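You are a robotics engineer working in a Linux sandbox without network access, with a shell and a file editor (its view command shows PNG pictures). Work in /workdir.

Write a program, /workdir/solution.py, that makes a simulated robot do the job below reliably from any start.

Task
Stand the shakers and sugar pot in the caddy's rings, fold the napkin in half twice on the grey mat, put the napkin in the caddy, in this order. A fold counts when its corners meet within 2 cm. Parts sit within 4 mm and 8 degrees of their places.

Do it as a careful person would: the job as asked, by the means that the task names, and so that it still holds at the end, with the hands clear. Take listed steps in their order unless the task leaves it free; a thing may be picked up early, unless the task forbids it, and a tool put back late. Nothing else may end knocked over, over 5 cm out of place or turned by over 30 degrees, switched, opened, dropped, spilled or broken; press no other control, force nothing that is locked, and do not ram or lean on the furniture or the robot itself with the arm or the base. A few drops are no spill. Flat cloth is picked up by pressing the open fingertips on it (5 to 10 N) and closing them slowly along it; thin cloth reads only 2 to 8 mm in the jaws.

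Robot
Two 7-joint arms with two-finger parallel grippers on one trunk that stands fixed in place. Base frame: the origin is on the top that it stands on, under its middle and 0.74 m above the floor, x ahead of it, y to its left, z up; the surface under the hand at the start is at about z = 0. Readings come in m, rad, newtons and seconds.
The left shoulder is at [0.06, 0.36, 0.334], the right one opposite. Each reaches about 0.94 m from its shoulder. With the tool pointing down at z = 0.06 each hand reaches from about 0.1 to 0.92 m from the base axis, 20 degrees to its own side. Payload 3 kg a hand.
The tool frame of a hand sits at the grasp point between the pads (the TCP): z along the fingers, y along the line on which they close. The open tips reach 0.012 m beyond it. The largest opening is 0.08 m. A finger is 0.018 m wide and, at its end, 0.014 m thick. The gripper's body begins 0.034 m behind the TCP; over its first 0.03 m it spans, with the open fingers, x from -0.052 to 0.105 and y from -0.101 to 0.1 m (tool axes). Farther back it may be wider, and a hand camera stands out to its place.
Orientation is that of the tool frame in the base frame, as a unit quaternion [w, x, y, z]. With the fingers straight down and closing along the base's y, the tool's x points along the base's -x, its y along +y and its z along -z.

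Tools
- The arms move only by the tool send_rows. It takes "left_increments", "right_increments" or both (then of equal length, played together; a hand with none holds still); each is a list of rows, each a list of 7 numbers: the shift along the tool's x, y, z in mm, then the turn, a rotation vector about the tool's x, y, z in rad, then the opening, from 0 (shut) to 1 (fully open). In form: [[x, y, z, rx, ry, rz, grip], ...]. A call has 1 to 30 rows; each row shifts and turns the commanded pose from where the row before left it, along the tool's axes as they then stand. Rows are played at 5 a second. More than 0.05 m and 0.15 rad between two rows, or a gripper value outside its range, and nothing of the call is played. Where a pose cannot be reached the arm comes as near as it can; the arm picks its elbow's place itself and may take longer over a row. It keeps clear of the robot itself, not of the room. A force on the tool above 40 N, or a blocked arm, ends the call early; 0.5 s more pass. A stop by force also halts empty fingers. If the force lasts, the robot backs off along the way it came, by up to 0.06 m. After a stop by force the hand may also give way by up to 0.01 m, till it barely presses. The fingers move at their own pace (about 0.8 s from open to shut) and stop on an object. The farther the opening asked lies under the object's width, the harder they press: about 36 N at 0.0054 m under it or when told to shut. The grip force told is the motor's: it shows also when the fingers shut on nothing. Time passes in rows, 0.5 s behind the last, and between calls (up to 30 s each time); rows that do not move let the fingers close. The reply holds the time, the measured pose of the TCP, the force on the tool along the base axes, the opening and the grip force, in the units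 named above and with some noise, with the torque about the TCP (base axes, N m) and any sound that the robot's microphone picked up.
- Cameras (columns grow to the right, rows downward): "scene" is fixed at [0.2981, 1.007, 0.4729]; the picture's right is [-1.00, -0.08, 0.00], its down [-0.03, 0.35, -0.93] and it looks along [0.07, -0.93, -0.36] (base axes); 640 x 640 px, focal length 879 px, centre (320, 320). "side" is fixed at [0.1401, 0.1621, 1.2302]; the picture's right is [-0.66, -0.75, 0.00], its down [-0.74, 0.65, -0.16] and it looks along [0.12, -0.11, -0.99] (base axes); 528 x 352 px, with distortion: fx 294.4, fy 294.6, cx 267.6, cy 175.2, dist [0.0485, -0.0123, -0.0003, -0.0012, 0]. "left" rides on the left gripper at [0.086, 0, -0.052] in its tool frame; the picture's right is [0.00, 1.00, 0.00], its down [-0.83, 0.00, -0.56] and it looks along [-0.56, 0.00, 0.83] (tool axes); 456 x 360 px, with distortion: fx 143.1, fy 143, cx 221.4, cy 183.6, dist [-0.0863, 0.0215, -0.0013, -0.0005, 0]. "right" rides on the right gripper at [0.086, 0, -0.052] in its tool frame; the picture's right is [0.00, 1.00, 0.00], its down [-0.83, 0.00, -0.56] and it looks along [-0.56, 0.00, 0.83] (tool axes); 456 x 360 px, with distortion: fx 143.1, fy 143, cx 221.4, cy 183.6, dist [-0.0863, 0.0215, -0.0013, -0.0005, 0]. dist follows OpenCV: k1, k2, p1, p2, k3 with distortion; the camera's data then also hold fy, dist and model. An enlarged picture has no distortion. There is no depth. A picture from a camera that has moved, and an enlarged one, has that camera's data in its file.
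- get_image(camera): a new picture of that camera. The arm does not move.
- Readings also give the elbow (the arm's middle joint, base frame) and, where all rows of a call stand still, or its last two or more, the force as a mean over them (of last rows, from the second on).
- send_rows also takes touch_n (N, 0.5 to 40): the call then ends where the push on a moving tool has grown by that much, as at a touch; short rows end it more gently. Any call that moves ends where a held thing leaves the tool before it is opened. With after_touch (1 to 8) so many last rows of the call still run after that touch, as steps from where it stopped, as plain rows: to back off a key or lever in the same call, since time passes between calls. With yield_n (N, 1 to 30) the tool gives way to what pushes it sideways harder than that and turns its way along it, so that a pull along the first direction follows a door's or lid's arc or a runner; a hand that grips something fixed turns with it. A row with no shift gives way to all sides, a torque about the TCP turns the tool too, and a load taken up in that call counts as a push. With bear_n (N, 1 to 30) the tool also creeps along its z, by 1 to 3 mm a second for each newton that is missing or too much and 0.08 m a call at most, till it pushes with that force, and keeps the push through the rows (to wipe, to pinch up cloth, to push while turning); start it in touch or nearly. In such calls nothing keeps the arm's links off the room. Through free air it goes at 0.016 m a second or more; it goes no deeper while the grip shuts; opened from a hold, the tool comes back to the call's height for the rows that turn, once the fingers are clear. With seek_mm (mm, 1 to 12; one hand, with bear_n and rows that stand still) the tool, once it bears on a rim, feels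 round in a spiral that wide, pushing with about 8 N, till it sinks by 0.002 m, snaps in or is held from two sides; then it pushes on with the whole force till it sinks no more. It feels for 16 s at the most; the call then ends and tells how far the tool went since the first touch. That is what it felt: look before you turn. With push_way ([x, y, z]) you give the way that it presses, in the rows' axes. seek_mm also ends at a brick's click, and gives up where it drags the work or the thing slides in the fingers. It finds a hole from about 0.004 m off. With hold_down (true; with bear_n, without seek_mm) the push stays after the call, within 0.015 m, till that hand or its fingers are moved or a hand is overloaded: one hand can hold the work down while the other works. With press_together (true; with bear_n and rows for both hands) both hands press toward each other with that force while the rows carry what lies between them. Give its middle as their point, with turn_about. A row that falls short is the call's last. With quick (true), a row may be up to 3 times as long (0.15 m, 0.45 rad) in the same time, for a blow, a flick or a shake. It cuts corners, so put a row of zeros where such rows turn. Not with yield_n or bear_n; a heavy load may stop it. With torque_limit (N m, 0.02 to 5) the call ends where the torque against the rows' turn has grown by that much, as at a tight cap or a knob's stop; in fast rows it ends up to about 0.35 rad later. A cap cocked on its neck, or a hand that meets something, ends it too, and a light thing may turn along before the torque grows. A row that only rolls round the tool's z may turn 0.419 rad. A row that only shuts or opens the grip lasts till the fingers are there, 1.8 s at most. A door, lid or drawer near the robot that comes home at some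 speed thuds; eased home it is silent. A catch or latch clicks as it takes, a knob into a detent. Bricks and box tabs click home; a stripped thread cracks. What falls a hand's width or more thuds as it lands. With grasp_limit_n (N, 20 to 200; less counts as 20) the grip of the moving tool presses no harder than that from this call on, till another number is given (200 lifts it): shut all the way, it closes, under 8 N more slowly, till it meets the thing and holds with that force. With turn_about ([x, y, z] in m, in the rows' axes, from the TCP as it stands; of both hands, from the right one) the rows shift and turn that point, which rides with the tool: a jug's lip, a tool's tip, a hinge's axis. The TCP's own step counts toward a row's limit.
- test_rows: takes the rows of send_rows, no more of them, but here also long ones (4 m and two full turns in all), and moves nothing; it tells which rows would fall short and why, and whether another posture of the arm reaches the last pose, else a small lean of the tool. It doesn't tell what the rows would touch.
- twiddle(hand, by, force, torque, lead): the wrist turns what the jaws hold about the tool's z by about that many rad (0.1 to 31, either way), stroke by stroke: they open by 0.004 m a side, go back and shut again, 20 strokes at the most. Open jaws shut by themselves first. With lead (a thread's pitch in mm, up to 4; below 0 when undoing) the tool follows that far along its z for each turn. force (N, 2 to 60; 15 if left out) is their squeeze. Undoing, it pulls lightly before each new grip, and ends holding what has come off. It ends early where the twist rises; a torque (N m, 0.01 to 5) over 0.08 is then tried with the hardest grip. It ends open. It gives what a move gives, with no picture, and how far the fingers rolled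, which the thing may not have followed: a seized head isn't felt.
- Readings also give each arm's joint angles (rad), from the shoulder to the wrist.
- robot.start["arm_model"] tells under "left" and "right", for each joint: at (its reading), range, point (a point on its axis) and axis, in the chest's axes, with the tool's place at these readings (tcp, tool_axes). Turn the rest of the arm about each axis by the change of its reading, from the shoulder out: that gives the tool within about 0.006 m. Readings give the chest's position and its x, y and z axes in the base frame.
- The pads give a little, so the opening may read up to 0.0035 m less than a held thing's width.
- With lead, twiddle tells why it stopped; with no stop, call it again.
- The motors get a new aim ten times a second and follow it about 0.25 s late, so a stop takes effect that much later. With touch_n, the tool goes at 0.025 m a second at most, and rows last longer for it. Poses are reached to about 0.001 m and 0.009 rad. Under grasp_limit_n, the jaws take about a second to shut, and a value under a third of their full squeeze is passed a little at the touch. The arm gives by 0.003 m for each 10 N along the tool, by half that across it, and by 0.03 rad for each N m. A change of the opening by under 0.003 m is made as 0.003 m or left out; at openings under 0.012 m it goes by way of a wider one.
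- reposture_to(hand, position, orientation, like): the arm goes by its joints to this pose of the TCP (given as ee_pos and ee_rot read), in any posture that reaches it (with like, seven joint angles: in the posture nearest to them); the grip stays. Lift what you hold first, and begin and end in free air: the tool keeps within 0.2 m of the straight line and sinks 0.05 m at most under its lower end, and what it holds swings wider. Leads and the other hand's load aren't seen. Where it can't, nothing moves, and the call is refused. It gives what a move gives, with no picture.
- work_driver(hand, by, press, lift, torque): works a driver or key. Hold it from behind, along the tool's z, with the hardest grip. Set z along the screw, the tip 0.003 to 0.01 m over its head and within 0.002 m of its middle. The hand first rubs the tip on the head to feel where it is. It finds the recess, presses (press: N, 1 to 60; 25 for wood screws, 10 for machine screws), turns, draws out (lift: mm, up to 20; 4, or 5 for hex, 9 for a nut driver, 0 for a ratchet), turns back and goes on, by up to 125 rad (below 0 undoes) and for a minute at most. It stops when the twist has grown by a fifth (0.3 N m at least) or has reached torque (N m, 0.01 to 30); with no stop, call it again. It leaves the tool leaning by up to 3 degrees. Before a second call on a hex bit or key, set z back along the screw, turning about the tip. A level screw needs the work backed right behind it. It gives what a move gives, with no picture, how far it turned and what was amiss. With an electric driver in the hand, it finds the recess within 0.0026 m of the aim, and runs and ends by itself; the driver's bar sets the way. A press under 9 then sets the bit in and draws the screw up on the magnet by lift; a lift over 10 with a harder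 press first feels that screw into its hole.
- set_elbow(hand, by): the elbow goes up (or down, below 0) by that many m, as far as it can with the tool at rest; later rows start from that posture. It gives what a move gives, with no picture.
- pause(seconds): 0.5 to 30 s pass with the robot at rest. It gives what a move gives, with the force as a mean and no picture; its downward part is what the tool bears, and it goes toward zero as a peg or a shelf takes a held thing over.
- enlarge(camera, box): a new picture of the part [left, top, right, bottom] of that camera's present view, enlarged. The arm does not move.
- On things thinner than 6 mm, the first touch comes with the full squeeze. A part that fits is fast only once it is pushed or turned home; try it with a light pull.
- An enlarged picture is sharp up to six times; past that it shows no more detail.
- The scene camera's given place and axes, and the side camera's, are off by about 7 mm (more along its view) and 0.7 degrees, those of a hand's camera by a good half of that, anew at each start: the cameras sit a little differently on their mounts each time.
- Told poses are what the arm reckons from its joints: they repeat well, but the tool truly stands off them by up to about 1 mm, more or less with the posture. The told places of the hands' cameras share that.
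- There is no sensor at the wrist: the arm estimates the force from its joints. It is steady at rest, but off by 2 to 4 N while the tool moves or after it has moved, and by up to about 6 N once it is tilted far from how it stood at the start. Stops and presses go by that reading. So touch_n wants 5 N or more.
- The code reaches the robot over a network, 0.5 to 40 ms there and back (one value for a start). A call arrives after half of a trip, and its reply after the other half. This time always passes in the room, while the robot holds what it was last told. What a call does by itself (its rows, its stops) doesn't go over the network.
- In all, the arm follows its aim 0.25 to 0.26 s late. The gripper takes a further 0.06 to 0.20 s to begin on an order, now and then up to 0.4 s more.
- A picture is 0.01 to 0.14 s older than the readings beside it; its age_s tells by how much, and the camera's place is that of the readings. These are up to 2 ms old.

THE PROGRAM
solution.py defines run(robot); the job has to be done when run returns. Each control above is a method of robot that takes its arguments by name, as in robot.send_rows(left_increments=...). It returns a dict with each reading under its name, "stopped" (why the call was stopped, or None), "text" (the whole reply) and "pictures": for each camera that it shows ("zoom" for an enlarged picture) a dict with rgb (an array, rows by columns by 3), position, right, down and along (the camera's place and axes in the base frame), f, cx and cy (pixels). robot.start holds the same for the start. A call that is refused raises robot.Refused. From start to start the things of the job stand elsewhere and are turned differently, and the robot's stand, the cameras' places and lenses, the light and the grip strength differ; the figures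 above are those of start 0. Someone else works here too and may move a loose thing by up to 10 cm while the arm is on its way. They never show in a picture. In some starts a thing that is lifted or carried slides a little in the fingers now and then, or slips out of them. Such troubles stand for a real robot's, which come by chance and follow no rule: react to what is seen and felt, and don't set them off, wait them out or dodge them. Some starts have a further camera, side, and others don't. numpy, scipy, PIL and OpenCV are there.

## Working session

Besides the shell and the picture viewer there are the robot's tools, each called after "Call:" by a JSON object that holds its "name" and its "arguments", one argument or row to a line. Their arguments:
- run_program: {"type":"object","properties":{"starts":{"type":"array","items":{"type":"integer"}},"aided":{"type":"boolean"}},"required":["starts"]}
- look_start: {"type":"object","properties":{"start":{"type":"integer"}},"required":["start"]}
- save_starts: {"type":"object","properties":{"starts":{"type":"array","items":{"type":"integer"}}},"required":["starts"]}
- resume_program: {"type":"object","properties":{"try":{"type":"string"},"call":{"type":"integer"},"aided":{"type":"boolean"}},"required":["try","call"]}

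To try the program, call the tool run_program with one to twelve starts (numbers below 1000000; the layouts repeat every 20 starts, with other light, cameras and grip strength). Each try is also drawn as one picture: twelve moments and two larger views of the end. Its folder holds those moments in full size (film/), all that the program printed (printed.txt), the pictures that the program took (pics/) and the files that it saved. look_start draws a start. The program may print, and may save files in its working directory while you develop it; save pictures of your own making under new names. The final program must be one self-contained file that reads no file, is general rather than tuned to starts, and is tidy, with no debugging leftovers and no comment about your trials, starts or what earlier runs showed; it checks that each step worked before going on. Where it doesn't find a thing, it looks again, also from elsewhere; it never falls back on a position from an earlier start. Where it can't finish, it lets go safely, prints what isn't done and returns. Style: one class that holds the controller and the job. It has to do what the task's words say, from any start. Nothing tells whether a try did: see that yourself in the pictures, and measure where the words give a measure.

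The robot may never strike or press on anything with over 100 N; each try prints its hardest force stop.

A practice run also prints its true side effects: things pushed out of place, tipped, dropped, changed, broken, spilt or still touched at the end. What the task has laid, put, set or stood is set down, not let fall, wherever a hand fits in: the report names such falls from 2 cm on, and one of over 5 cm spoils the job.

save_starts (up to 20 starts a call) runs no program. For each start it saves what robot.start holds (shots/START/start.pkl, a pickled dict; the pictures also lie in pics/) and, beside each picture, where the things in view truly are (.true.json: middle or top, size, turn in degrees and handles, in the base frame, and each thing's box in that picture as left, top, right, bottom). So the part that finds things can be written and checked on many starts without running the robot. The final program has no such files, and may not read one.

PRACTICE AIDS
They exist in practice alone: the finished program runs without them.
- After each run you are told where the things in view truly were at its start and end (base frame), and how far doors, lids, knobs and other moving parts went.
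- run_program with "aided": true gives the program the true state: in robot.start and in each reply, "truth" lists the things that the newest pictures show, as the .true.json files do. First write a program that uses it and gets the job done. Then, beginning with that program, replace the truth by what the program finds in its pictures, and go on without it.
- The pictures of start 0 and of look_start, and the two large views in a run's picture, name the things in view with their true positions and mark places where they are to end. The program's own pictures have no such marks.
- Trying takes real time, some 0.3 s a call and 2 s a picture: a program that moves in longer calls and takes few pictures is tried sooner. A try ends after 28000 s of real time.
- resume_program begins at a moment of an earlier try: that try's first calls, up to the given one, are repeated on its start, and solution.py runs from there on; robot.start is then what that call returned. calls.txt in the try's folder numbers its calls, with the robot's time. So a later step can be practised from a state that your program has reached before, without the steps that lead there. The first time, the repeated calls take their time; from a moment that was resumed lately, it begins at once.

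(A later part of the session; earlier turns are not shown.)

```bash
cd /workdir && cat src/80_napkin.py
```

```text
    # ------------------------------------------------------------ handling cloth

    def on_mat(self, ahead, from_left):
        """The place on the mat that lies so far ahead of its middle and so far in from its left edge."""
        return in_frame(self.mat, (ahead, self.mat[4] / 2 - from_left))

    def lane(self, far, ahead):
        """A place for the napkin's middle line, far in from the mat's left edge and at least so far from the trunk."""
        return self.on_mat(max(0.02, ahead - self.mat[0]), far)

    def lane_end(self):
        """How far in from the mat's left edge both hands can go together."""
        return min(0.315, self.on_mat(0.0, 0.0)[1] - self.shoulder["right"][1] - 0.03)

    def cloth_in(self, view, z):
        return outline_of(view, hide_caddy(view, cloth_mask(view), self.caddy), z)

    def see_napkin(self):
        """The outline of the whole napkin, from above."""
        self.park("left")
        centres = [self.on_mat(-0.1, -0.1), self.on_mat(0.02, 0.2), self.caddy[:2], self.on_mat(-0.05, -0.25),
                   self.on_mat(0.02, 0.38)]
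        for centre in centres if self.napkin is None else [self.napkin] + centres:
            for half in (0.27, 0.33):
                stand = np.clip(centre, self.on_mat(-0.03, 0.33), [self.on_mat(0.1, 0.0)[0], self.caddy[1]])
                view = self.look_from_above("right", centre, half, stand - centre + [0.05, 0.0], top=0.02)
                z = LAYER * 2 ** self.folds
                outline = self.cloth_in(view, z)
                if outline is None or area_of(outline) < 0.08 * NAPKIN ** 2:
                    break
                pixels, centre = project(view, at(outline, z)), outline.mean(0)
                if pixels.min() > 3 and np.all(pixels.max(0) < np.array(view["rgb"].shape[1::-1]) - 4):
                    self.napkin = centre
                    trueK(self, "seen%d" % self.folds, False)
                    return outline
        raise RuntimeError("the napkin wasn't found")

    def edge_grip(self, hand, corner, way, backs, pitches=(0.0, 0.25, -0.2), margin=MARGIN):
        """A grip beside a corner, on the edge that leaves it anticlockwise (way 1) or clockwise (-1); None if none.

        The back of the hand faces along that edge (back 1) or the other way (-1).
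        """
        along, inward = turned(corner.inward, -way * np.pi / 4), turned(corner.inward, way * np.pi / 4)
        for pitch in pitches:
            for back in backs:
                grip = Grip(corner.point + margin * along + FLAP * inward, inward, along,
                            pointing_down(heading(back * along), pitch), FLAP, margin, FLAP + RUN_UP)
                position, rotation, opening = astride(grip, z=0.004)
                points = position + rotation.apply(hand_points(opening))
                if (length(position[:2] - self.shoulder[hand][:2]) > 0.37 and self.reaches(hand, position, rotation)
                        and clearance(points, self.posts(None), self.fence()) > 0.003):
                    return grip
        return None

    def way_to(self, hand, grip):
        """Poses from where the hand is to above a grip; the turning is done a little short of it."""
        position, rotation, opening = astride(grip, z=0.07)
        return [(*pose, opening) for pose in self.route(hand, self.pose(hand), (position - [0.015, 0.0, 0.0], rotation),
                                                        CLEAR_HEIGHT)]

    def can_pinch(self, grips):
        return self.feasible({hand: self.way_to(hand, grip) + [astride(grip), (at(grip.place, 0.18),)]
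                              for hand, grip in grips.items()})

    def hover(self, grips):
        self.move({hand: self.way_to(hand, grip) for hand, grip in grips.items()})

    def aim(self, grips, layers):
        """Hover over grips and fit them to the napkin's edges as the hands see them from there."""
        self.hover(grips)
        aimed = {}
        for hand, grip in grips.items():
            view, z = self.look(hand, shifted(grip, -grip.flap / 2).place, 0.03 + max(grip.flap, grip.margin)), LAYER * (1 + layers) / 2
            side = edge_offset(view, shifted(grip, -0.008 * (grip.flap > 0.025), -grip.margin).place, -grip.along, z)
            inside = max(0.0, 0.012 - grip.margin - (side or 0.0))
            front = edge_offset(view, shifted(grip, -grip.flap, inside).place, -grip.inward, z)
            print("aim", hand, front, side)
            if front is None or (side is None and grip.margin < 0.04):
                raise RuntimeError("the napkin isn't where it was")
            outside = (view["eye"][:2] - grip.place) @ grip.along < 0
            aimed[hand] = shifted(grip, -front, -(side or 0.0) * outside)
        trueK(self, "aimed", False); print("w aim", *[(shifted(g, -g.flap, -g.margin).place * 1000).round() for g in aimed.values()])
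        return aimed

    def pinch(self, grips, layers=1):
        """Pick up the cloth from above some grips; a hand that misses it tries again farther in."""
        for hand in grips:
            self.bend_wrist(hand)
        for deeper in (0.0, 0.012):
            missing = {hand: shifted(grip, deeper)._replace(flap=grip.flap + deeper, gap=grip.gap + deeper)
                       for hand, grip in grips.items() if not self.holds_cloth(hand)}
            if missing:
                self.close_on(missing, layers)
                grips = {**grips, **missing}
        self.held = list(grips)
        self.check_hold()
        return grips

    def bend_wrist(self, hand):
        """Swing the elbow out if the wrist is nearly straight: like that the arm can't tell how hard it presses."""
        if abs(self.reading[hand + "_joint angles"][5]) < 0.3:
            self.reading = self.robot.set_elbow(hand=hand, by=-0.05)

    def close_on(self, grips, layers):
        """Press the open fingertips down and bring the outer one slowly to the inner one."""
        down, left = [(1.0, z) for z in (0.04, 0.03, 0.02, 0.008, 0.003, 0.0, 0.0, 0.0)], 1.0
        rows = round(max(grip.gap for grip in grips.values()) / (0.0045 if layers < 4 else SPEED))
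        for _ in range(3):
            closing = [(part, 0.0) for part in np.linspace(left, 0, 2 + int(rows * left))[1:]]
            if self.attempt(self.move, {hand: [astride(grip, layers, *station) for station in down + closing]
                                        for hand, grip in grips.items()}, grasp_limit_n=200):
                break
            down, left = [], min(1.0, max(self.width(hand) / grip.gap for hand, grip in grips.items()))
        print("press", [(self.position(hand)[2], self.reading[hand + "_ft_force"][2], self.reading[hand + "_joint angles"][5]) for hand in grips])
        self.opening.update(dict.fromkeys(grips, 0.0))
        self.attempt(self.move, {hand: [(self.position(hand) + z * UP,) for z in (0.006, 0.014)] for hand in grips})
        print("w pinch", [self.width(hand) for hand in grips]); print("tcp", [self.position(h).tolist() for h in HANDS])

    def holds_cloth(self, hand):
        return self.opening[hand] == 0 and self.width(hand) > 0.0006

    def check_hold(self):
        if not all(self.holds_cloth(hand) for hand in self.held):
            raise RuntimeError("the napkin isn't in the fingers")

    def carry(self, grips, stations, step=0.015):
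        """Take the hands through stations, each the arguments of a waypoint relative to their grips."""
        self.move({hand: [waypoint(grip, *station) for station in stations] for hand, grip in grips.items()}, step)
        self.check_hold()

    def drop_edge(self, grips, layers):
        """Set the held edge down at the grips, on top of some layers, let it go, smooth it and lift the hands."""
        floor = LAYER * layers
        self.carry(grips, ((0.0, floor + 0.007), (0.0, floor + 0.002)))
        both(self, "laid", grips) if PICS and layers == 2 else trueK(self, "laid")
        self.held = []
        self.carry(grips, [(0.005, floor + 0.002, 0.01), *[(0.011, floor + 0.003, 0.026)] * 2,
                           (0.011, floor + 0.035, 0.026)], 0.02)
        trueK(self, "free")
        self.smooth({hand: shifted(grip, grip.flap) for hand, grip in grips.items()}, layers)
        self.lift_hands(grips)
        trueK(self, "smoothed")
        for hand, grip in sorted(grips.items(), reverse=True):
            if grip.margin > 0.03 and (layers < 4 or hand == 'right'):
                outward = unit(grip.inward - grip.along)
                yaw = yaw_of(grip.rotation) + wrap(heading(outward) - heading(grip.inward))
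                corner = grip._replace(place=shifted(grip, grip.flap, -grip.margin).place, inward=outward,
                                       rotation=pointing_down(yaw))
                if hand == "left":
                    self.park("right")
                self.move({hand: [(at(waypoint(corner, -STROKE, 0.08)[0], 0.14), corner.rotation), waypoint(corner, -STROKE, 0.08)]})
                self.bend_wrist(hand)
                self.smooth({hand: corner}, layers)
                self.lift_hands([hand])

    def smooth(self, grips, layers):
        """Pin the cloth with one fingertip, a stroke short of the grips, and stroke it out to them with the other."""
        down = [(-STROKE, LAYER * layers + z, 0.0) for z in (0.035, 0.035, 0.02, 0.008, 0.003)]
        stroke = [(opening / 2 - STROKE, SQUASHED * layers + 0.001 - PIN / 2, opening, 0.004 + PIN)
                  for opening in (0.0, *np.linspace(0.0, FULL_OPENING, 12), FULL_OPENING)]
        self.attempt(self.carry, grips, down + stroke, 0.02)
        print("w pin", [(self.position(hand)[2], self.reading[hand + "_ft_force"][2], self.reading[hand + "_joint angles"][5]) for hand in grips])

    def lay_edge(self, grips, layers, allowance):
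        """Bring the held edge down on the free one in an arc, and leave it there."""
        print("w at", *[(shifted(g, g.flap, -g.margin).place * 1000).round() for g in grips.values()])
        grips = {hand: shifted(grip, *allowance[hand]) for hand, grip in grips.items()}
        self.move({hand: [waypoint(grip, -short, LAYER * layers + z) for short, z in LANDING[layers]]
                   for hand, grip in grips.items()}, 0.015)
        self.check_hold()
        self.drop_edge(grips, layers)

    def lift_hands(self, hands):
        """Lift hands from the cloth; the left one backs out from under the right arm as it rises."""
        ways = {"left": ((0.0, 0.0, 0.035), (0.0, 0.02, 0.06), (0.0, 0.13, 0.17)),
                "right": ((0.0, 0.0, 0.035), (0.0, 0.0, 0.08), (-0.02, 0.0, 0.2))}
        self.move({hand: [(at(self.position(hand)[:2] + (x, y), max(z, self.position(hand)[2])),)
                          for x, y, z in ways[hand]] for hand in hands})

    # ------------------------------------------------------------ spreading the napkin

    def novelty(self, point):
        return -0.35 * sum(length(point - place) < 0.04 for place in self.tried)

    def drag_onto_mat(self, corners):
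        """Pull the napkin by one corner across the mat."""
        goal = self.on_mat(0.54 - self.mat[0], 0.4)
        for corner in sorted(corners, key=lambda c: c.inward @ unit(goal - c.point) - c.merit - self.novelty(c.point)):
            for hand, way in ((hand, way) for hand in HANDS[::-1] for way in (1, -1)):
                grip = self.edge_grip(hand, corner, way, (1, -1), margin=DRAG_MARGIN) if way < 0 or self.napkin[1] < 0 else None
                if grip:
                    end = goal - [DRAG_MARGIN - 0.02, 0.0] if hand == "right" else self.on_mat(0.0, 0.24)
                    self.tried.append(corner.point)
                    self.park(OTHER[hand])
                    self.hover({hand: grip})
                    if SLIDE:
                        grip = shifted(grip, -0.015)
                        self.bend_wrist(hand)
                        self.move({hand: [waypoint(grip, 0.0, z) for z in (0.06, 0.06, 0.04, 0.02, 0.008, 0.003, 0.0005, 0.0005)]})
                        self.move({hand: [waypoint(grip._replace(place=grip.place + (end - grip.place) * [part ** 2, part]), 0.0, 0.0005)
                                          for part in np.linspace(0.2, 1, 5)]}, 0.02)
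                        self.napkin, self.tried = end - 0.2 * unit(end - grip.place), []
                        return self.lift_hands([hand])
                    grip = self.pinch({hand: grip})[hand]
                    onward = unit(end - grip.place)
                    yaw = yaw_of(grip.rotation) + wrap(2 * (heading(onward) - heading(grip.inward))) / 2
                    if not self.reaches(hand, at(end, 0.02), pointing_down(yaw)):
                        yaw = yaw_of(grip.rotation)
                    self.move({hand: [(at(grip.place + 0.03 * onward, 0.06),),
                                      (at(end - 0.03 * onward, 0.05), pointing_down(yaw))]}, 0.03)
                    self.napkin, self.tried = end - 0.2 * onward, []
                    self.drop_edge({hand: grip._replace(place=end, inward=onward, rotation=pointing_down(yaw))}, 1)
                    return
        raise RuntimeError("no corner of the napkin can be reached")

    def corner_pair(self, corners, rim, flat):
        """The two corners likeliest to be neighbours, and grips for both hands at them; None if there are none."""
        pairs = []
        for first in corners:
            for second in corners:
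                span = length(second.point - first.point)
                way = 1 if (second.index - first.index) % rim < rim / 2 else -1
                if 0.21 < span < NAPKIN + 0.035 and unit(second.point - first.point) @ unit([1.0, -1.0]) > -0.35:
                    near, far = FOLD_MARGINS if flat else (MARGIN, MARGIN)
                    apart = np.interp(span - near - far, (0.194, 0.254), (0.2, 0.0))
                    grips = {"left": self.edge_grip("left", first, way, (1,), (-apart, 0.0, 0.25), near),
                             "right": self.edge_grip("right", second, -way, (-1,), (apart, 0.25, -0.2), far)}
                    merit = sum(corner.merit + self.novelty(corner.point) * (not flat) for corner in (first, second))
                    if all(grips.values()):
                        pairs.append((merit + 3 * min(span, NAPKIN) + (second.point - first.point)[0] / span,
                                      [first.point, second.point], grips))
        pairs.sort(key=lambda pair: -pair[0])
        return next((pair[1:] for pair in pairs if self.can_pinch(pair[-1])), None)

    def stretch(self, grips):
        """Press the shut fingertips on two corners and draw them apart, which opens pleats between them."""
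        grips = {hand: shifted(grip, 0.012 - grip.flap, 0.008 - grip.margin) for hand, grip in grips.items()}
        slack = NAPKIN - 0.01 - length(grips["right"].place - grips["left"].place)
        pressed = SQUASHED - PRESS / 2
        self.hover(grips)
        self.move({hand: [waypoint(grip, 0.0, z) for z in (0.05, 0.05, 0.04, 0.02, 0.008, 0.003, pressed, pressed)]
                   + [waypoint(shifted(grip, -0.4 * part * slack, -part * share * slack), 0.0, pressed)
                      for part in np.linspace(0, 1, 9)]
                   for (hand, grip), share in zip(grips.items(), (0.3, 0.7))})
        print("w stretch", [(self.position(hand)[2], self.reading[hand + "_ft_force"][2]) for hand in grips])
        self.lift_hands(grips)

    def swing(self, stations, *arguments, **options):
        """Take both hands through stations: their middle, height, span from left to right hand, and lean apart."""
        def pose(side, middle, z, span, lean):
            if lean is None:
                return at(middle + side * span / 2, z), None
            pitch = lean * (side < 0) * np.interp(middle[1] - self.shoulder["right"][1], (0.07, 0.22), (0.8, 0.0))
            pitch += side * np.interp(length(span), (0.21, 0.29), (0.22, 0.0))
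            return (at(middle + side * span / 2, z),
                    leaning(pointing_down(heading(span), pitch), lean * (0.85 - 0.15 * side), -side * left_of(span)))

        self.move({hand: [pose(side, *station) for station in stations] for hand, side in zip(HANDS, (-1, 1))},
                  *arguments, **options)
        self.check_hold()

    def span(self):
        return (self.position("right") - self.position("left"))[:2]

    def as_held(self, grips):
        """Grips of a long edge, moved to where the upright hands now hold it."""
        along = unit(self.span())
        return {hand: grip._replace(place=self.position(hand)[:2], inward=-left_of(along), along=way * along,
                                    rotation=self.rotation(hand)) for (hand, grip), way in zip(grips.items(), (1, -1))}

    def hang(self, grips):
        """Lift the napkin by two pinched corners and pull it taut over the mat's left edge. Returns the hands' span."""
        across, start = direction(self.mat[2]), self.lane(0.02, 0.412)
        span, full = grips["right"].place - grips["left"].place, NAPKIN - sum(grip.margin for grip in grips.values())
        middle, width = grips["left"].place + span / 2, min(length(span), full - 0.009) - 0.003
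        aside = middle + [0.0, max(0.0, start[1] - 0.07 - grips["left"].place[1])]
        self.swing([(middle, 0.05, span, None), (aside, 0.17, span, 0.15),
                    ((aside + start) / 2, 0.28, width * unit(unit(span) + across), 0.4),
                    (start, 0.37, width * across, 0.4)], 0.035)
        for _ in range(2):
            if length(self.span()) < full - 0.008:
                self.swing([(start, 0.37, (full + 0.016) * across, None)], touch_n=5)
        print("w span", self.span(), [self.reading[hand + "_ft_force"] for hand in HANDS])
        return (length(self.span()) - 0.004) * across

    def lay_out(self, grips, span):
        """Lay the hanging napkin out over the mat from left to right, and let go."""
        end = self.lane_end() + 0.02
        self.swing([(self.lane(far, 0.44), z, span, lean) for far, z, lean in
                    ((0.0, 0.35, 0.35), (0.03, 0.315, 0.35), (0.11, 0.27, 0.35), (0.24, 0.12, 0.15),
                     (end - 0.025, 0.05, 0.0))], 0.03)
        self.napkin = self.lane(0.2, 0.44)
        grips = {hand: shifted(grip, 0.025) for hand, grip in self.as_held(grips).items()}
        self.tried = [shifted(grip, grip.flap, -grip.margin).place for grip in grips.values()]
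        self.drop_edge(grips, 1)

    # ------------------------------------------------------------ folding

    def corners_near(self, expected, reach, half):
        """The ends of the napkin's free edge, each as the hand on its side sees it; None for one that doesn't lie well."""
        along, found = unit(expected[1] - expected[0]), []
        for hand, place, side in zip(HANDS, expected, (-1, 1)):
            outline = self.cloth_in(self.look(hand, place, half), 0.007)
            corners = [corner for corner in ([] if outline is None else corners_of(outline))
                       if length(corner.point - place) < reach and corner.inward @ (left_of(along) - side * along) > 1.0]
            print("w free", hand, (place * 1000).round(), [((c.point * 1000).round(), round(c.merit, 2)) for c in corners])
            best = max(corners, key=lambda corner: corner.merit, default=None)
            found.append(best.point if best and best.merit > 0.2 else None)
        trueK(self, "mid", False)
        return found

    def fold_flat(self, grips):
        """Draw the flat napkin toward the mat's left edge by the held edge and lay that on the free one.

        Returns False, with the edge still held, if the free corners don't lie well.
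        """
        far, span = self.lane_end(), length(self.span()) * direction(self.mat[2])
        centre = 0.39 + (grips["left"].margin - grips["right"].margin) / 2
        self.swing([((self.position("left") + self.position("right"))[:2] / 2, 0.06, self.span(), None)]
                   + [(self.lane(far - back, centre), z, span, 0.0)
                      for back, z in ((0.27, 0.125), (0.305, 0.125), (0.26, 0.125), (0.235, 0.12))], 0.02)
        middle = self.lane(far - 0.075, centre) + (grips["right"].margin - grips["left"].margin) / 2 * unit(span)
        target = self.corners_near([middle + side * unit(span) * NAPKIN / 2 for side in (-1, 1)], 0.06, 0.11)
        if any(corner is None for corner in target) or length(target[1] - target[0]) < 0.92 * NAPKIN:
            return False
        self.napkin = np.mean(target, 0) + NAPKIN / 4 * left_of(unit(span))
        self.lay_edge(over_edge(self.as_held(grips), target), 2, BIAS1)
        self.folds = 1
        return True

    def fold_once(self, outline):
        """Bring the napkin a stage nearer to its first fold: onto the mat, spread out, or folded."""
        corners = corners_of(outline)
        share = area_of(outline) / NAPKIN ** 2
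        flat = is_flat(corners, share)
        print("open", round(share, 2), flat, [((c.point * 1000).round().astype(int).tolist(), round(c.merit, 2)) for c in corners])
        pair = self.corner_pair(corners, len(outline), flat) if share > 0.33 else None
        if pair is None:
            return self.drag_onto_mat(corners)
        points, grips = pair
        self.stretched = not self.stretched and share > 0.6 and length(points[1] - points[0]) < NAPKIN - 0.025
        if self.stretched:
            return self.stretch(grips)
        self.tried += points
        if flat and grips["left"].inward[1] < -0.8:
            keep(self)
            grips = self.pinch(self.aim(grips, 1))
            trueK(self, "held")
            if self.fold_flat(grips):
                return
        else:
            self.hover(grips)
            grips = self.pinch(grips)
        self.lay_out(grips, self.hang(grips))

    def far_edge(self, corners):
        """The far edge of the folded napkin. Its left end, a loop that stands high, is told from the other corners."""
        left = corners[1] + corners[3] - corners[0]
        return np.array([left + (corners[2] - left) * [0.4, 1.0], corners[1]])

    def fold_again(self, corners):
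        """Fold the far end of the halved napkin onto its near end, after drawing that away from the trunk."""
        grips = short_edge_grips(self.far_edge(corners), 1, DOUBLE_FLAP, DOUBLE_MARGINS, DOUBLE_FLAP + RUN_UP)
        grips = self.pinch(back_to_back(self.aim(grips, 2)), 2)
        trueK(self, "held")
        near, inward, place = corners[[3, 0]], grips["right"].inward, grips["right"].place
        top = place[0] - min(self.fence() - 0.11, 0.6)
        self.carry(grips, ((0.0, 0.02), (top, 0.19), (top + 0.02, 0.125), (top + 0.04, 0.115)))
        expected = near - ((near - place) @ inward - top - 0.2)[:, None] * inward
        outline = self.cloth_in(self.look("right", expected[1], 0.11), 0.005)
        corner = None if outline is None else corner_toward(outline, inward - grips["right"].along)
        trueK(self, "mid", False)
        if corner is None or length(corner - expected[1]) > 0.07:
            raise RuntimeError("the near end of the napkin doesn't lie well")
        shift = corner - shifted(grips["right"], grips["right"].flap, -grips["right"].margin).place
        grips = {hand: grip._replace(place=grip.place + shift) for hand, grip in grips.items()}
        self.napkin = corner + NAPKIN / 4 * (grips["right"].along - inward)
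        self.lay_edge(grips, 4, BIAS2)
        self.folds = 2

    def put_in_caddy(self, corners):
        """Lift the folded napkin by all its layers, near its open edge, and trail it into the tray."""
        flap, margin, press, gap = TRANSFER
        global PRESS
        PRESS = press
        grips = short_edge_grips(corners[[3, 0]], -1, flap, (0.024, margin), gap)
        grips = back_to_back(self.aim(grips, 4))
        self.pinch({hand: grip._replace(inward=-grip.inward, flap=0.15) for hand, grip in grips.items()}, 4)
        trueK(self, "held")
        self.carry(grips, ((0.0, 0.02), (0.015, 0.07), (0.03, 0.17)), 0.02)
        self.carry(self.tray_grips(), ((0.075, 0.17),), 0.025)
        keep(self)
        self.set_down(*SET_DOWN, gap)

    def tray_grips(self):
        half = length(self.span()) / 2
        return short_edge_grips([in_frame(self.caddy, (-0.022, side * half)) for side in (1, -1)], -1, 0.0, (0.0, 0.0), 0.0)

    def set_down(self, roll, back, press, wide):
        grips = self.tray_grips()
        trueK(self, "air"); print('tcp', [self.position(h).tolist() for h in HANDS])
        floor = CADDY_FLOOR + 4 * SQUASHED
        self.carry(grips, [(ahead, floor + z, 0.0, tilt) for ahead, z, tilt in roll], 0.01)
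        trueK(self, "laid"); print('tcp', [self.position(h).tolist() for h in HANDS])
        self.held, self.napkin = [], self.caddy[:2]
        self.attempt(self.carry, grips, [(part * (wide / 2 - back), floor - press, part * wide) for part in (0, *np.linspace(0, 1, 16), 1)])
        trueK(self, "open"); print('tcp', [self.position(h).tolist() for h in HANDS]); print("w open", [self.reading[hand + "_ft_force"] for hand in HANDS])
        self.move({hand: [(self.position(hand) + z * UP,) for z in (0.01, 0.03, 0.08)] for hand in grips}, 0.02)
        self.lift_hands(grips)

    def in_caddy(self, outline):
        """Whether an outline is that of the folded napkin, lying within the tray's walls."""
        box = bounding_box(outline)
        reach = np.abs(turned(outline - self.caddy[:2], -self.caddy[2])).max()
        print("tray", box, reach, area_of(outline) / NAPKIN ** 2)
        return reach < TRAY_HALF + 0.003 and area_of(outline) > max(0.14 * NAPKIN ** 2, 0.75 * box[3] * box[4])

    def serve_napkin(self):
        for _ in range(7):
            try:
                outline = self.see_napkin()
                if self.folds == LAST: return
                if self.folds == 2 and (self.in_caddy(outline) or self.napkin[1] > 0):
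                    return
                if self.folds and not is_folded(outline, self.folds):
                    print("bad fold")
                if self.folds == 0:
                    self.fold_once(outline)
                else:
                    keep(self)
                    (self.fold_again, self.put_in_caddy)[self.folds - 1](quadrangle(outline))
            except RuntimeError as trouble:
                print(f"Trouble: {trouble}")
                raise
        raise RuntimeError("the napkin isn't folded and in the caddy")
```

```bash
cd /workdir && cat src/10_geom.py src/40_napkin.py src/70_stand.py
```

```text
# ---------------------------------------------------------------- geometry

def unit(v):
    v = np.asarray(v, float)
    return v / (np.linalg.norm(v, axis=-1, keepdims=True) + 1e-12)


def length(v):
    return float(np.linalg.norm(v))


def heading(v):
    return float(np.arctan2(v[1], v[0]))


def direction(angle):
    return np.stack([np.cos(angle), np.sin(angle)], -1)


def left_of(v):
    return np.array([-v[1], v[0]])


def wrap(angle):
    return (angle + np.pi) % (2 * np.pi) - np.pi


def at(xy, z):
    """Points of the plane, put at a height."""
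    xy = np.asarray(xy, float)[..., :2]
    return np.concatenate([xy, np.broadcast_to(z, xy.shape[:-1])[..., None]], -1)


def pointing_down(yaw=0.0, pitch=0.0):
    """Tool orientation; its back faces yaw (the camera the other way) and the wrist leans back by pitch."""
    return Rotation.from_euler("ZY", [yaw, pitch]) * Rotation.from_matrix(np.diag([-1.0, 1.0, -1.0]))


def leaning(rot, angle, toward):
    """The same tool orientation with the wrist leant toward a level direction."""
    return Rotation.from_rotvec(angle * at(left_of(unit(toward)), 0.0)) * rot


def in_frame(frame, local):
    """Base-frame place of points given in a level frame (x, y, angle)."""
    along = direction(frame[2])
    local = np.asarray(local, float)
    return frame[:2] + local[..., :1] * along + local[..., 1:] * left_of(along)


def turned(v, angle):
    return in_frame(np.array([0.0, 0.0, angle]), v)


def rectangle(box):
    """Corners, anticlockwise, of (x, y, angle, length, width)."""
    along = direction(box[2])
    signs = np.array([[-1, -1], [1, -1], [1, 1], [-1, 1]]) / 2
    return np.array(box[:2]) + signs[:, :1] * box[3] * along + signs[:, 1:] * box[4] * left_of(along)


def bounding_box(points):
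    """Smallest (x, y, angle, length, width) round some points, with the angle nearest to the base's x."""
    centre, size, angle = cv2.minAreaRect(np.float32(points) * 1000)
    quarters = round(angle / 90)
    size = size[::-1] if quarters % 2 else size
    return np.array([centre[0] / 1000, centre[1] / 1000, np.radians(angle - 90 * quarters),
                     size[0] / 1000, size[1] / 1000])


# ---------------------------------------------------------------- the napkin

def cloth_mask(view):
    """The pixels that have the napkin's yellow."""
    tint = tints(view, 0.7)
    return (tint[..., 1] > 0.42) & (tint[..., 0] < 0.1 + 0.2 * tint[..., 1])


def hide_caddy(view, mask, caddy):
    """A mask without the pixels that the caddy's rings and walls cover, or their mirror image in its floor."""
    mask, side = np.uint8(mask), 2 * TRAY_HALF + 0.006
    boxes = [(*in_frame(caddy, (-0.145, 0.0)), caddy[2], 0.072, 0.212)]
    boxes += [(*caddy[:2] + (TRAY_HALF - TRAY_WALL / 2) * direction(angle), angle, TRAY_WALL + 0.006, side)
              for angle in caddy[2] + np.arange(4) * np.pi / 2]
    for box in boxes:
        corners = np.concatenate([at(rectangle(box), z) for z in (2 * CADDY_FLOOR - CADDY_TOP, CADDY_TOP)])
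        cv2.fillConvexPoly(mask, cv2.convexHull(np.int32(project(view, corners).round().clip(-5000, 5000))), 0)
    return mask > 0


def outline_of(view, mask, z):
    """The rim of the largest patch of a mask, laid on a level plane: anticlockwise, a point to the millimetre."""
    patch = largest_blob(opened(closed(mask, 1), 1))
    if patch.sum() < 300:
        return None
    fine = cv2.resize(cv2.GaussianBlur(np.float32(patch), (0, 0), 0.7), None, fx=2, fy=2) > 0.5
    rim = max(cv2.findContours(np.uint8(fine), cv2.RETR_EXTERNAL, cv2.CHAIN_APPROX_NONE)[0], key=len)[:, 0]
    rim = on_plane(view, ndimage.gaussian_filter1d(rim / 2 - 0.25, 1.5, axis=0, mode="wrap"), z)
    rim = rim if cv2.contourArea(np.float32(rim), True) > 0 else rim[::-1]
    along = np.r_[0.0, np.cumsum(np.linalg.norm(np.diff(rim, axis=0), axis=1))]
    return np.stack([np.interp(np.arange(0, along[-1], 0.001), along, axis) for axis in rim.T], 1)


def area_of(outline):
    return cv2.contourArea(np.float32(outline))


def corners_of(outline):
    """The outline's sharp points and blunt extremes, each with its inward direction and how like a corner it is."""
    def bend(span):
        ahead, behind = np.roll(outline, -span, 0) - outline, outline - np.roll(outline, span, 0)
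        return wrap(np.arctan2(*ahead.T[::-1]) - np.arctan2(*behind.T[::-1]))

    def leg(index, way):
        points = outline[(index + way * np.arange(4, 26)) % len(outline)]
        return points.mean(0), unit(points[-6:].mean(0) - points[:6].mean(0))

    sharpness = bend(10) + bend(24)
    hull = cv2.convexHull(np.float32(outline))
    corners = []
    for index in np.flatnonzero((sharpness == ndimage.maximum_filter1d(sharpness, 50, mode="wrap")) & (sharpness > 1.3)):
        (a, ahead), (b, behind) = leg(index, 1), leg(index, -1)
        angle = np.arccos(np.clip(ahead @ behind, -1, 1))
        inward, point = unit(ahead + behind), outline[index]
        blunt = 0.01
        if 0.6 < angle < 2.4:
            meet = a + np.linalg.solve(np.array([ahead, -behind]).T, b - a)[0] * ahead
            blunt = length(meet - point)
            point = meet if blunt < 0.004 else point
        sunk = max(0.0, cv2.pointPolygonTest(hull, tuple(point), True))
        flaws = np.array([(angle - np.pi / 2) / 0.6, (bend(45)[index] - np.pi / 2) / 0.9, blunt / 0.006, sunk / 0.02])
        if flaws @ flaws < 2.0:
            corners.append(Corner(point, inward, np.exp(-flaws @ flaws), index))
    for outward in direction(bounding_box(outline)[2] + np.array([1, 3, 5, 7]) * np.pi / 4):
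        index = np.argmax(outline @ outward)
        if all(length(corner.point - outline[index]) > 0.035 for corner in corners):
            corners.append(Corner(outline[index], -outward, 0.0, index))
    return corners


def corner_toward(outline, outward):
    """Where the edges meet at the corner that lies farthest in a direction, whatever the tip itself does."""
    tip = np.argmax(outline @ outward)
    legs = [outline[(tip + way * np.arange(14, 60)) % len(outline)] for way in (1, -1)]
    ways = [unit(leg[-15:].mean(0) - leg[:15].mean(0)) for leg in legs]
    if abs(ways[0] @ ways[1]) > 0.6:
        return outline[tip]
    reach = np.linalg.solve(np.array([ways[0], -ways[1]]).T, legs[1].mean(0) - legs[0].mean(0))[0]
    return legs[0].mean(0) + reach * ways[0]


def quadrangle(outline):
    """The corners of a folded napkin: near right, far right, far left, near left."""
    angle = bounding_box(outline)[2]
    return np.array([corner_toward(outline, direction(angle + k * np.pi / 4)) for k in (-3, -1, 1, 3)])


def sides_of(points):
    return np.linalg.norm(np.roll(points, -1, 0) - points, axis=1)


def is_flat(corners, share):
    """Whether the napkin lies open, with four good corners as far apart as they can be."""
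    points = np.array([corner.point for corner in sorted(corners, key=lambda c: c.index) if corner.merit > 0.4])
    return share > 0.92 and len(points) == 4 and sides_of(points).min() > NAPKIN - 0.02


def is_folded(outline, folds):
    """Whether an outline is that of the napkin folded in half once or twice, with its corners together."""
    corners = quadrangle(outline)
    excess = sides_of(corners) - NAPKIN * np.array([1 / folds, 0.5] * 2)
    print("shape", folds, (corners * 1000).round().astype(int).tolist(), (excess * 1000).round(), round(area_of(outline) / area_of(corners), 3))
    return -0.03 < excess.min() and excess.max() < 0.025 and abs(area_of(outline) / area_of(corners) - 1) < 0.1


def edge_offset(view, point, outward, z, reach=0.025):
    """How far beyond a point the cloth ends, over a finger's width; None if it doesn't end within reach."""
    out = np.arange(-reach, reach, 0.0005)
    band = point + out[:, None] * outward + np.linspace(-0.008, 0.008, 9)[:, None, None] * left_of(outward)
    cloth = sample(np.float32(cloth_mask(view)), project(view, at(band, z))) > 0.5
    ends = [out[np.flatnonzero(row)[-1]] for row in cloth if row.any() and not row[-1]]
    return float(np.median(ends)) if len(ends) > 4 else None


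def shifted(grip, inward=0.0, along=0.0):
    return grip._replace(place=grip.place + inward * grip.inward + along * grip.along)


def back_to_back(grips):
    """Grips close together, with the hands' backs facing and their wrists leant apart as far as they need."""
    pitch = np.interp(length(grips["right"].place - grips["left"].place), (0.1, 0.16), (0.36, 0.2))
    return {hand: grip._replace(rotation=pointing_down(heading(grip.along), -pitch - more))
            for (hand, grip), more in zip(grips.items(), (0.02, -0.02))}


def short_edge_grips(ends, side, flap, margins, gap):
    """Grips for the left and the right hand at the ends of a folded napkin's far (side 1) or near (-1) edge."""
    along = unit(ends[1] - ends[0])
    inward = -side * left_of(along)
    return back_to_back({hand: Grip(end + way * margin * along + flap * inward, inward, way * along, None, flap, margin, gap)
                         for hand, end, way, margin in zip(HANDS, ends, (1, -1), margins)})


def over_edge(grips, ends):
    """The same grips, moved so that the edge which they hold will end on a line between two points."""
    along, (left, right) = unit(ends[1] - ends[0]), grips.values()
    span = min(length(right.place - left.place), length(ends[1] - ends[0]) - left.margin - right.margin)
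    middle = np.mean(ends, 0) + (left.margin - right.margin) / 2 * along
    return {hand: grip._replace(place=middle + way * span / 2 * along + grip.flap * left_of(along),
                                inward=-left_of(along), along=-way * along,
                                rotation=Rotation.from_euler("z", heading(-way * along) - heading(grip.along)) * grip.rotation)
            for (hand, grip), way in zip(grips.items(), (-1, 1))}


def waypoint(grip, ahead, z, opening=0.0, tilt=0.0):
    """The hand some way inward of a grip, with its tips at a height and the inner one higher than the other by tilt."""
    height = TIP_HEIGHT + abs(grip.rotation.apply([0.008, 0.0, 0.0])[2]) + z
    lean = tilt / (max(opening, 0.02) + TIP_THICKNESS)
    return at(grip.place + ahead * grip.inward, height), leaning(grip.rotation, lean, -grip.inward), opening


def astride(grip, layers=1, part=1.0, z=0.0):
    """The waypoint with the inner fingertip pressed on the cloth, and the outer one a part of its gap away."""
    step = SQUASHED * layers * (grip.gap > grip.flap) - (WALL if layers == 4 else 0)
    return waypoint(grip, -part * grip.gap / 2, SQUASHED * layers - 0.4 * abs(step) - PRESS + z, part * grip.gap, step)

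    # ------------------------------------------------------------ the shakers and the pot

    def locate_caddy(self):
        for centre in ((0.42, 0.1), (0.42, 0.28), (0.42, -0.08)):
            view = self.look_from_above("right", np.array(centre), 0.36)
            rough = find_caddy(view)
            if rough is None:
                continue
            caddy, match = fit_caddy(self.look("right", in_frame(rough, (-0.03, 0.0)), 0.17, CADDY_TOP), rough, 0.01, 0.05)
            if match > 0.58:
                self.caddy = caddy
                return
        raise RuntimeError("the caddy wasn't found")

    def ring_place(self, ring):
        return in_frame(self.caddy, RINGS[ring][1])

    def seated(self, ring):
        return Thing(RINGS[ring][0], self.ring_place(ring), None, CADDY_FLOOR)

    def fence(self):
        """How far ahead the hands may go: little beyond the mat and the caddy."""
        return max(rectangle(self.mat)[:, 0].max(), self.caddy[0] + TRAY_HALF) + 0.05

    def survey(self):
        """Find the shakers and the pot that aren't in the rings yet."""
        wanted = [kind for ring, (kind, _, _) in enumerate(RINGS) if ring not in self.filled]
        views = []
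        for hand, centre, shift in SURVEY_POSES:
            self.park(OTHER[hand])
            views.append(self.look_from_above(hand, np.array(centre), 0.25, shift, pitch=0.45, top=THING_TOP))
            if len(views) > 1:
                self.loose = find_things(views, wanted, [self.ring_place(ring) for ring in self.filled])
                if len(self.loose) == len(wanted):
                    return

    def posts(self, taken):
        """What a hand must keep clear of: the robot's own parts, the caddy and the things but for one."""
        posts = [(0.0, 0.0, 0.08, 0.0, 0.14)]
        posts += [(*self.ring_place(ring), bore + RING_WALL, 0.0, CADDY_TOP) for ring, (_, _, bore) in enumerate(RINGS)]
        rim = rectangle((*self.caddy, *[2 * TRAY_HALF - 0.01] * 2))
        posts += [(*point, 0.007, 0.0, CADDY_TOP) for a, b in zip(rim, np.roll(rim, 1, 0))
                  for point in np.linspace(a, b, 14, endpoint=False)]
        for x, y, z in self.shoulder.values():
            posts += [(x, y, 0.075, 0.0, z), (x, y, 0.13, z - 0.07, z + 0.1)]
        for thing in self.loose + [self.seated(ring) for ring in self.filled]:
            radius = THINGS[thing.kind]["radius"]
            if thing is not taken and thing.yaw is None:
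                posts.append((*thing.place, radius, 0.0, THING_TOP + thing.floor))
            elif thing is not taken:
                posts += [(*thing.place + k * direction(thing.yaw), radius, 0.0, 2 * radius) for k in (-0.035, 0.0, 0.01)]
        return posts

    def hand_yaws(self, hand, position, pitch, opening, posts, yaws=None):
        """Those of some yaws with which a hand can go to a place along its fingers, as (merit, yaw)."""
        points, fence, options = hand_points(opening), self.fence(), []
        for yaw in np.arange(24) * np.pi / 12 if yaws is None else yaws:
            rotation = pointing_down(yaw, pitch)
            if all(self.reaches(hand, backed_off(position, rotation, back), rotation) for back in (0, 0.1)):
                passed = [backed_off(position, rotation, back) + rotation.apply(points) for back in (0, 0.03, 0.06, 0.1)]
                room = clearance(np.concatenate(passed), posts, fence)
                if room > 0.002:
                    turn = abs(wrap(yaw - self.bearing(hand, position)))
                    options.append((min(room, 0.012) + 0.1 * min(room, 0.04) - 0.0012 * turn, yaw))
        return options

    def side_spot(self):
        return self.mat[:2] + [0.03, 0.1]

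    def goals(self, hand, thing, pitch, yaw, posts):
        """Where a thing, taken with this pitch and yaw, can be put next, as (merit, thing as put, tool rotation).

        A standing thing goes into a ring. A fallen one is stood up on the mat if it is held steeply enough,
        else laid there so that it can be.
        """
        opening = 2 * THINGS[thing.kind]["radius"] + 0.014
        if thing.yaw is None:
            ends = [(-0.002 * ring, self.seated(ring), pitch) for ring in range(len(RINGS))
                    if RINGS[ring][0] == thing.kind and ring not in self.filled]
        else:
            upright = Thing(thing.kind, self.side_spot(), None, 0.0)
            ends = [(0.05, upright, pitch - np.pi / 2) if pitch == STEEP else (0.0, upright._replace(yaw=0.0), pitch)]
        goals = []
        for bonus, put, last_pitch in ends:
            for merit, last_yaw in self.hand_yaws(hand, hold_point(put), last_pitch, opening, posts):
                if put.yaw is not None:
                    put = put._replace(yaw=thing.yaw + last_yaw - yaw)
                    merit += 0.01 * np.sin(put.yaw)
                goals.append((merit + bonus, put, pointing_down(last_yaw, last_pitch)))
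        return sorted(goals, key=lambda goal: -goal[0])[:2]

    def carrying_way(self, hand, thing, taking, goal, posts):
        """The lowest way, to above a goal, on which hand and load pass over the napkin and clear all else."""
        grasp, shape = hold_point(thing), THINGS[thing.kind]
        load = [girdle(thing, UP, shape["radius"], z, np.arange(8) * np.pi / 4)[0] for z in (0.0, 0.035, 0.07)]
        points = np.r_[hand_points(2 * shape["radius"]), taking.inv().apply(np.concatenate(load) - grasp)]
        for height in max(grasp[2], goal[0][2] - CADDY_FLOOR) + np.array([0.048, 0.07, 0.095]):
            for short in (0.0, 0.09):
                way = self.route(hand, (grasp, taking), (goal[0] - [short, 0.0, 0.0], goal[1]), height)[:3]
                way += [(at(goal[0], height), goal[1])] * bool(short)
                if clearance(swept(points, way), posts, self.fence()) > 0.006:
                    return way
        return None

    def plan_transfer(self, thing):
        """A hand, its rotation, its way and the thing as put down, for moving a thing; None if there are none."""
        posts, grasp, plans = self.posts(thing), hold_point(thing), []
        opening = 2 * THINGS[thing.kind]["radius"] + 0.026
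        if thing.yaw is None:
            grips = [(pitch, None) for pitch in (0.0, 0.2, -0.2, -0.4, -0.6)]
        else:
            grips = [(pitch, [yaw]) for pitch in (0.0, 0.3, 0.6, -0.2) for yaw in (thing.yaw, thing.yaw + np.pi)]
            grips.append((STEEP, [thing.yaw]))
        for hand in HANDS:
            for pitch, yaws in grips:
                options = self.hand_yaws(hand, grasp, pitch, opening, posts, yaws)
                for gain, put, setting in self.goals(hand, thing, pitch, options[0][1], posts) if options else ():
                    plans += [(merit + gain - 0.006 * abs(pitch), hand, pointing_down(yaw, pitch), put, setting)
                              for merit, yaw in options]
        for _, hand, taking, put, setting in sorted(plans, key=lambda plan: -plan[0])[:60]:
            goal = (hold_point(put), setting)
            way = self.carrying_way(hand, thing, taking, goal, posts)
            if way:
                self.park(OTHER[hand])
                coming = self.route(hand, self.pose(hand), (backed_off(grasp, taking), taking), CLEAR_HEIGHT)
                if self.feasible({hand: coming + [(grasp,)] + way + [goal, (backed_off(*goal),)]}):
                    return hand, taking, way, put
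        return None

    def inspect(self, hand, thing, rotation):
        """The thing's pose as seen from where the hand is about to take it."""
        self.travel(hand, backed_off(hold_point(thing), rotation), rotation, 2 * THINGS[thing.kind]["radius"] + 0.026)
        seen, edges, band = fit_thing([self.look(hand, thing.place, 0.07, THING_TOP)], thing, 0.045, ANY_YAW)
        print("inspect", seen, edges, band)
        if edges[0] < 0.56 or edges[0] + band[0] < 0.72:
            raise RuntimeError(f"the {thing.kind} isn't where it was")
        return seen

    def take_thing(self, hand, thing, rotation):
        grasp, diameter = hold_point(thing), 2 * THINGS[thing.kind]["radius"]
        if thing.yaw is not None:
            rotation = Rotation.from_euler("z", wrap(2 * (thing.yaw - yaw_of(rotation))) / 2) * rotation
            grasp = grasp + 0.002 * UP
        self.move({hand: [(backed_off(grasp, rotation, 0.05), rotation)]})
        if self.move({hand: [(grasp,)]}, touch_n=9) and length(self.position(hand) - grasp) > 0.012:
            raise RuntimeError(f"the hand met something on its way to the {thing.kind}")
        self.set_opening({hand: 0.0}, grasp_limit_n=40)
        if abs(self.width(hand) - diameter) > 0.007:
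            raise RuntimeError(f"the {thing.kind} wasn't caught")
        self.held = [hand]

    def let_go(self, hand):
        self.set_opening({hand: min(FULL_OPENING, self.width(hand) + 0.016)})
        self.held = []
        self.move({hand: [(backed_off(*self.pose(hand), 0.05),), (backed_off(*self.pose(hand)),)]}, 0.025)

    def put_in_ring(self, hand, ring):
        kind, height = RINGS[ring][0], hold_point(self.seated(ring))[2]
        self.check_caddy(hand, 0.005)
        self.move({hand: [(at(self.ring_place(ring), height + CADDY_TOP + 0.006),)]}, 0.02)
        self.lower(hand, height - 0.008)
        if self.position(hand)[2] > height + 0.013:
            self.move({hand: [(None,)] * 2}, bear_n=8, seek_mm=7)
        elif self.position(hand)[2] > height + 0.003:
            self.lower(hand, height - 0.004, 10)
        print("depth", self.position(hand)[2] - height)
        if self.position(hand)[2] > height + 0.013:
            raise RuntimeError(f"the {kind} didn't go into its ring")
        self.let_go(hand)
        if not self.check_caddy(hand, 0.005) or not self.ring_holds(hand, ring):
            self.caddy = None
            raise RuntimeError(f"the {kind} doesn't stand in its ring")
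        self.filled.add(ring)

    def check_caddy(self, hand, reach):
        """Refine the caddy's pose from where the hand is; whether it is seen there."""
        view = self.look(hand, in_frame(self.caddy, (-0.11, 0.0)), np.array([0.08, 0.13]), CADDY_TOP)
        caddy, match = fit_caddy(view, self.caddy, reach, 0.016)
        print("caddy", caddy, match)
        if match > 0.56:
            self.caddy = caddy
        return match > 0.56

    def ring_holds(self, hand, ring):
        thing = self.seated(ring)
        seen, edges, _ = fit_thing([self.look(hand, thing.place, 0.05, THING_TOP)], thing, 0.008)
        print("seated", seen.place - thing.place, edges)
        return edges[0] > 0.6 and length(seen.place - thing.place) < 0.005

    def move_one_thing(self):
        """Take the next loose thing a stage further: onto its foot, or into a ring."""
        for thing in sorted(self.loose, key=lambda thing: (length(thing.place - self.side_spot()) > 0.08,
                                                           thing.kind, -thing.place[0])):
            plan = self.plan_transfer(thing)
            if plan:
                break
        else:
            raise RuntimeError("no way to take the shakers or the pot was found")
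        hand, taking, way, put = plan
        print("plan", thing, hand, round(yaw_of(taking), 2), way[0][0][2].round(3), len(way), put)
        seen = self.inspect(hand, thing, taking)
        self.loose = [seen if other is thing else other for other in self.loose]
        if (length(seen.place - thing.place) > 0.01 or (seen.yaw is None) != (thing.yaw is None)
                or (seen.yaw is not None and abs(wrap(seen.yaw - thing.yaw)) > 0.3)):
            return
        self.take_thing(hand, seen, taking)
        self.loose = [other for other in self.loose if other is not seen]
        self.move({hand: [(at(self.position(hand), way[0][0][2]),), *way[1:], (hold_point(put) + 0.04 * UP,)]}, 0.022)
        if put.floor:
            self.put_in_ring(hand, min(range(len(RINGS)), key=lambda ring: length(self.ring_place(ring) - put.place)))
        else:
            self.lower(hand, hold_point(put)[2] - 0.01)
            self.let_go(hand)
            self.loose.append(put)

    def stand_things(self):
        troubles = 0
        for _ in range(30):
            try:
                if self.caddy is None:
                    self.locate_caddy()
                if len(self.filled) == len(RINGS):
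                    return
                if not self.loose:
                    self.survey()
                self.move_one_thing()
            except RuntimeError as trouble:
                print(trouble)
                troubles += 1
                self.loose = []
                self.withdraw()
                if troubles > 6:
                    break
        raise RuntimeError("the shakers and the pot aren't all in their rings")

    def withdraw(self):
        """After a trouble: set down what is still held, on the mat if that can be reached, and lift the hands."""
        hands, self.held = self.held, []
        for hand in (hand for hand in hands if self.width(hand) > 0.02):
            spot = self.side_spot()
            self.attempt(self.move, {hand: [(backed_off(*self.pose(hand), 0.03),)]})
            self.attempt(self.travel, hand, at(spot, 0.1), self.rotation(hand), step=0.022)
            self.attempt(self.lower, hand, 0.012)
        for hand in HANDS:
            if self.position(hand)[2] < CLEAR_HEIGHT - 0.01:
                self.attempt(self.let_go, hand)
        for hand in sorted(HANDS, key=lambda hand: self.position(hand)[1] * (1 if hand == "right" else -1)):
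            self.attempt(self.park, hand)
```

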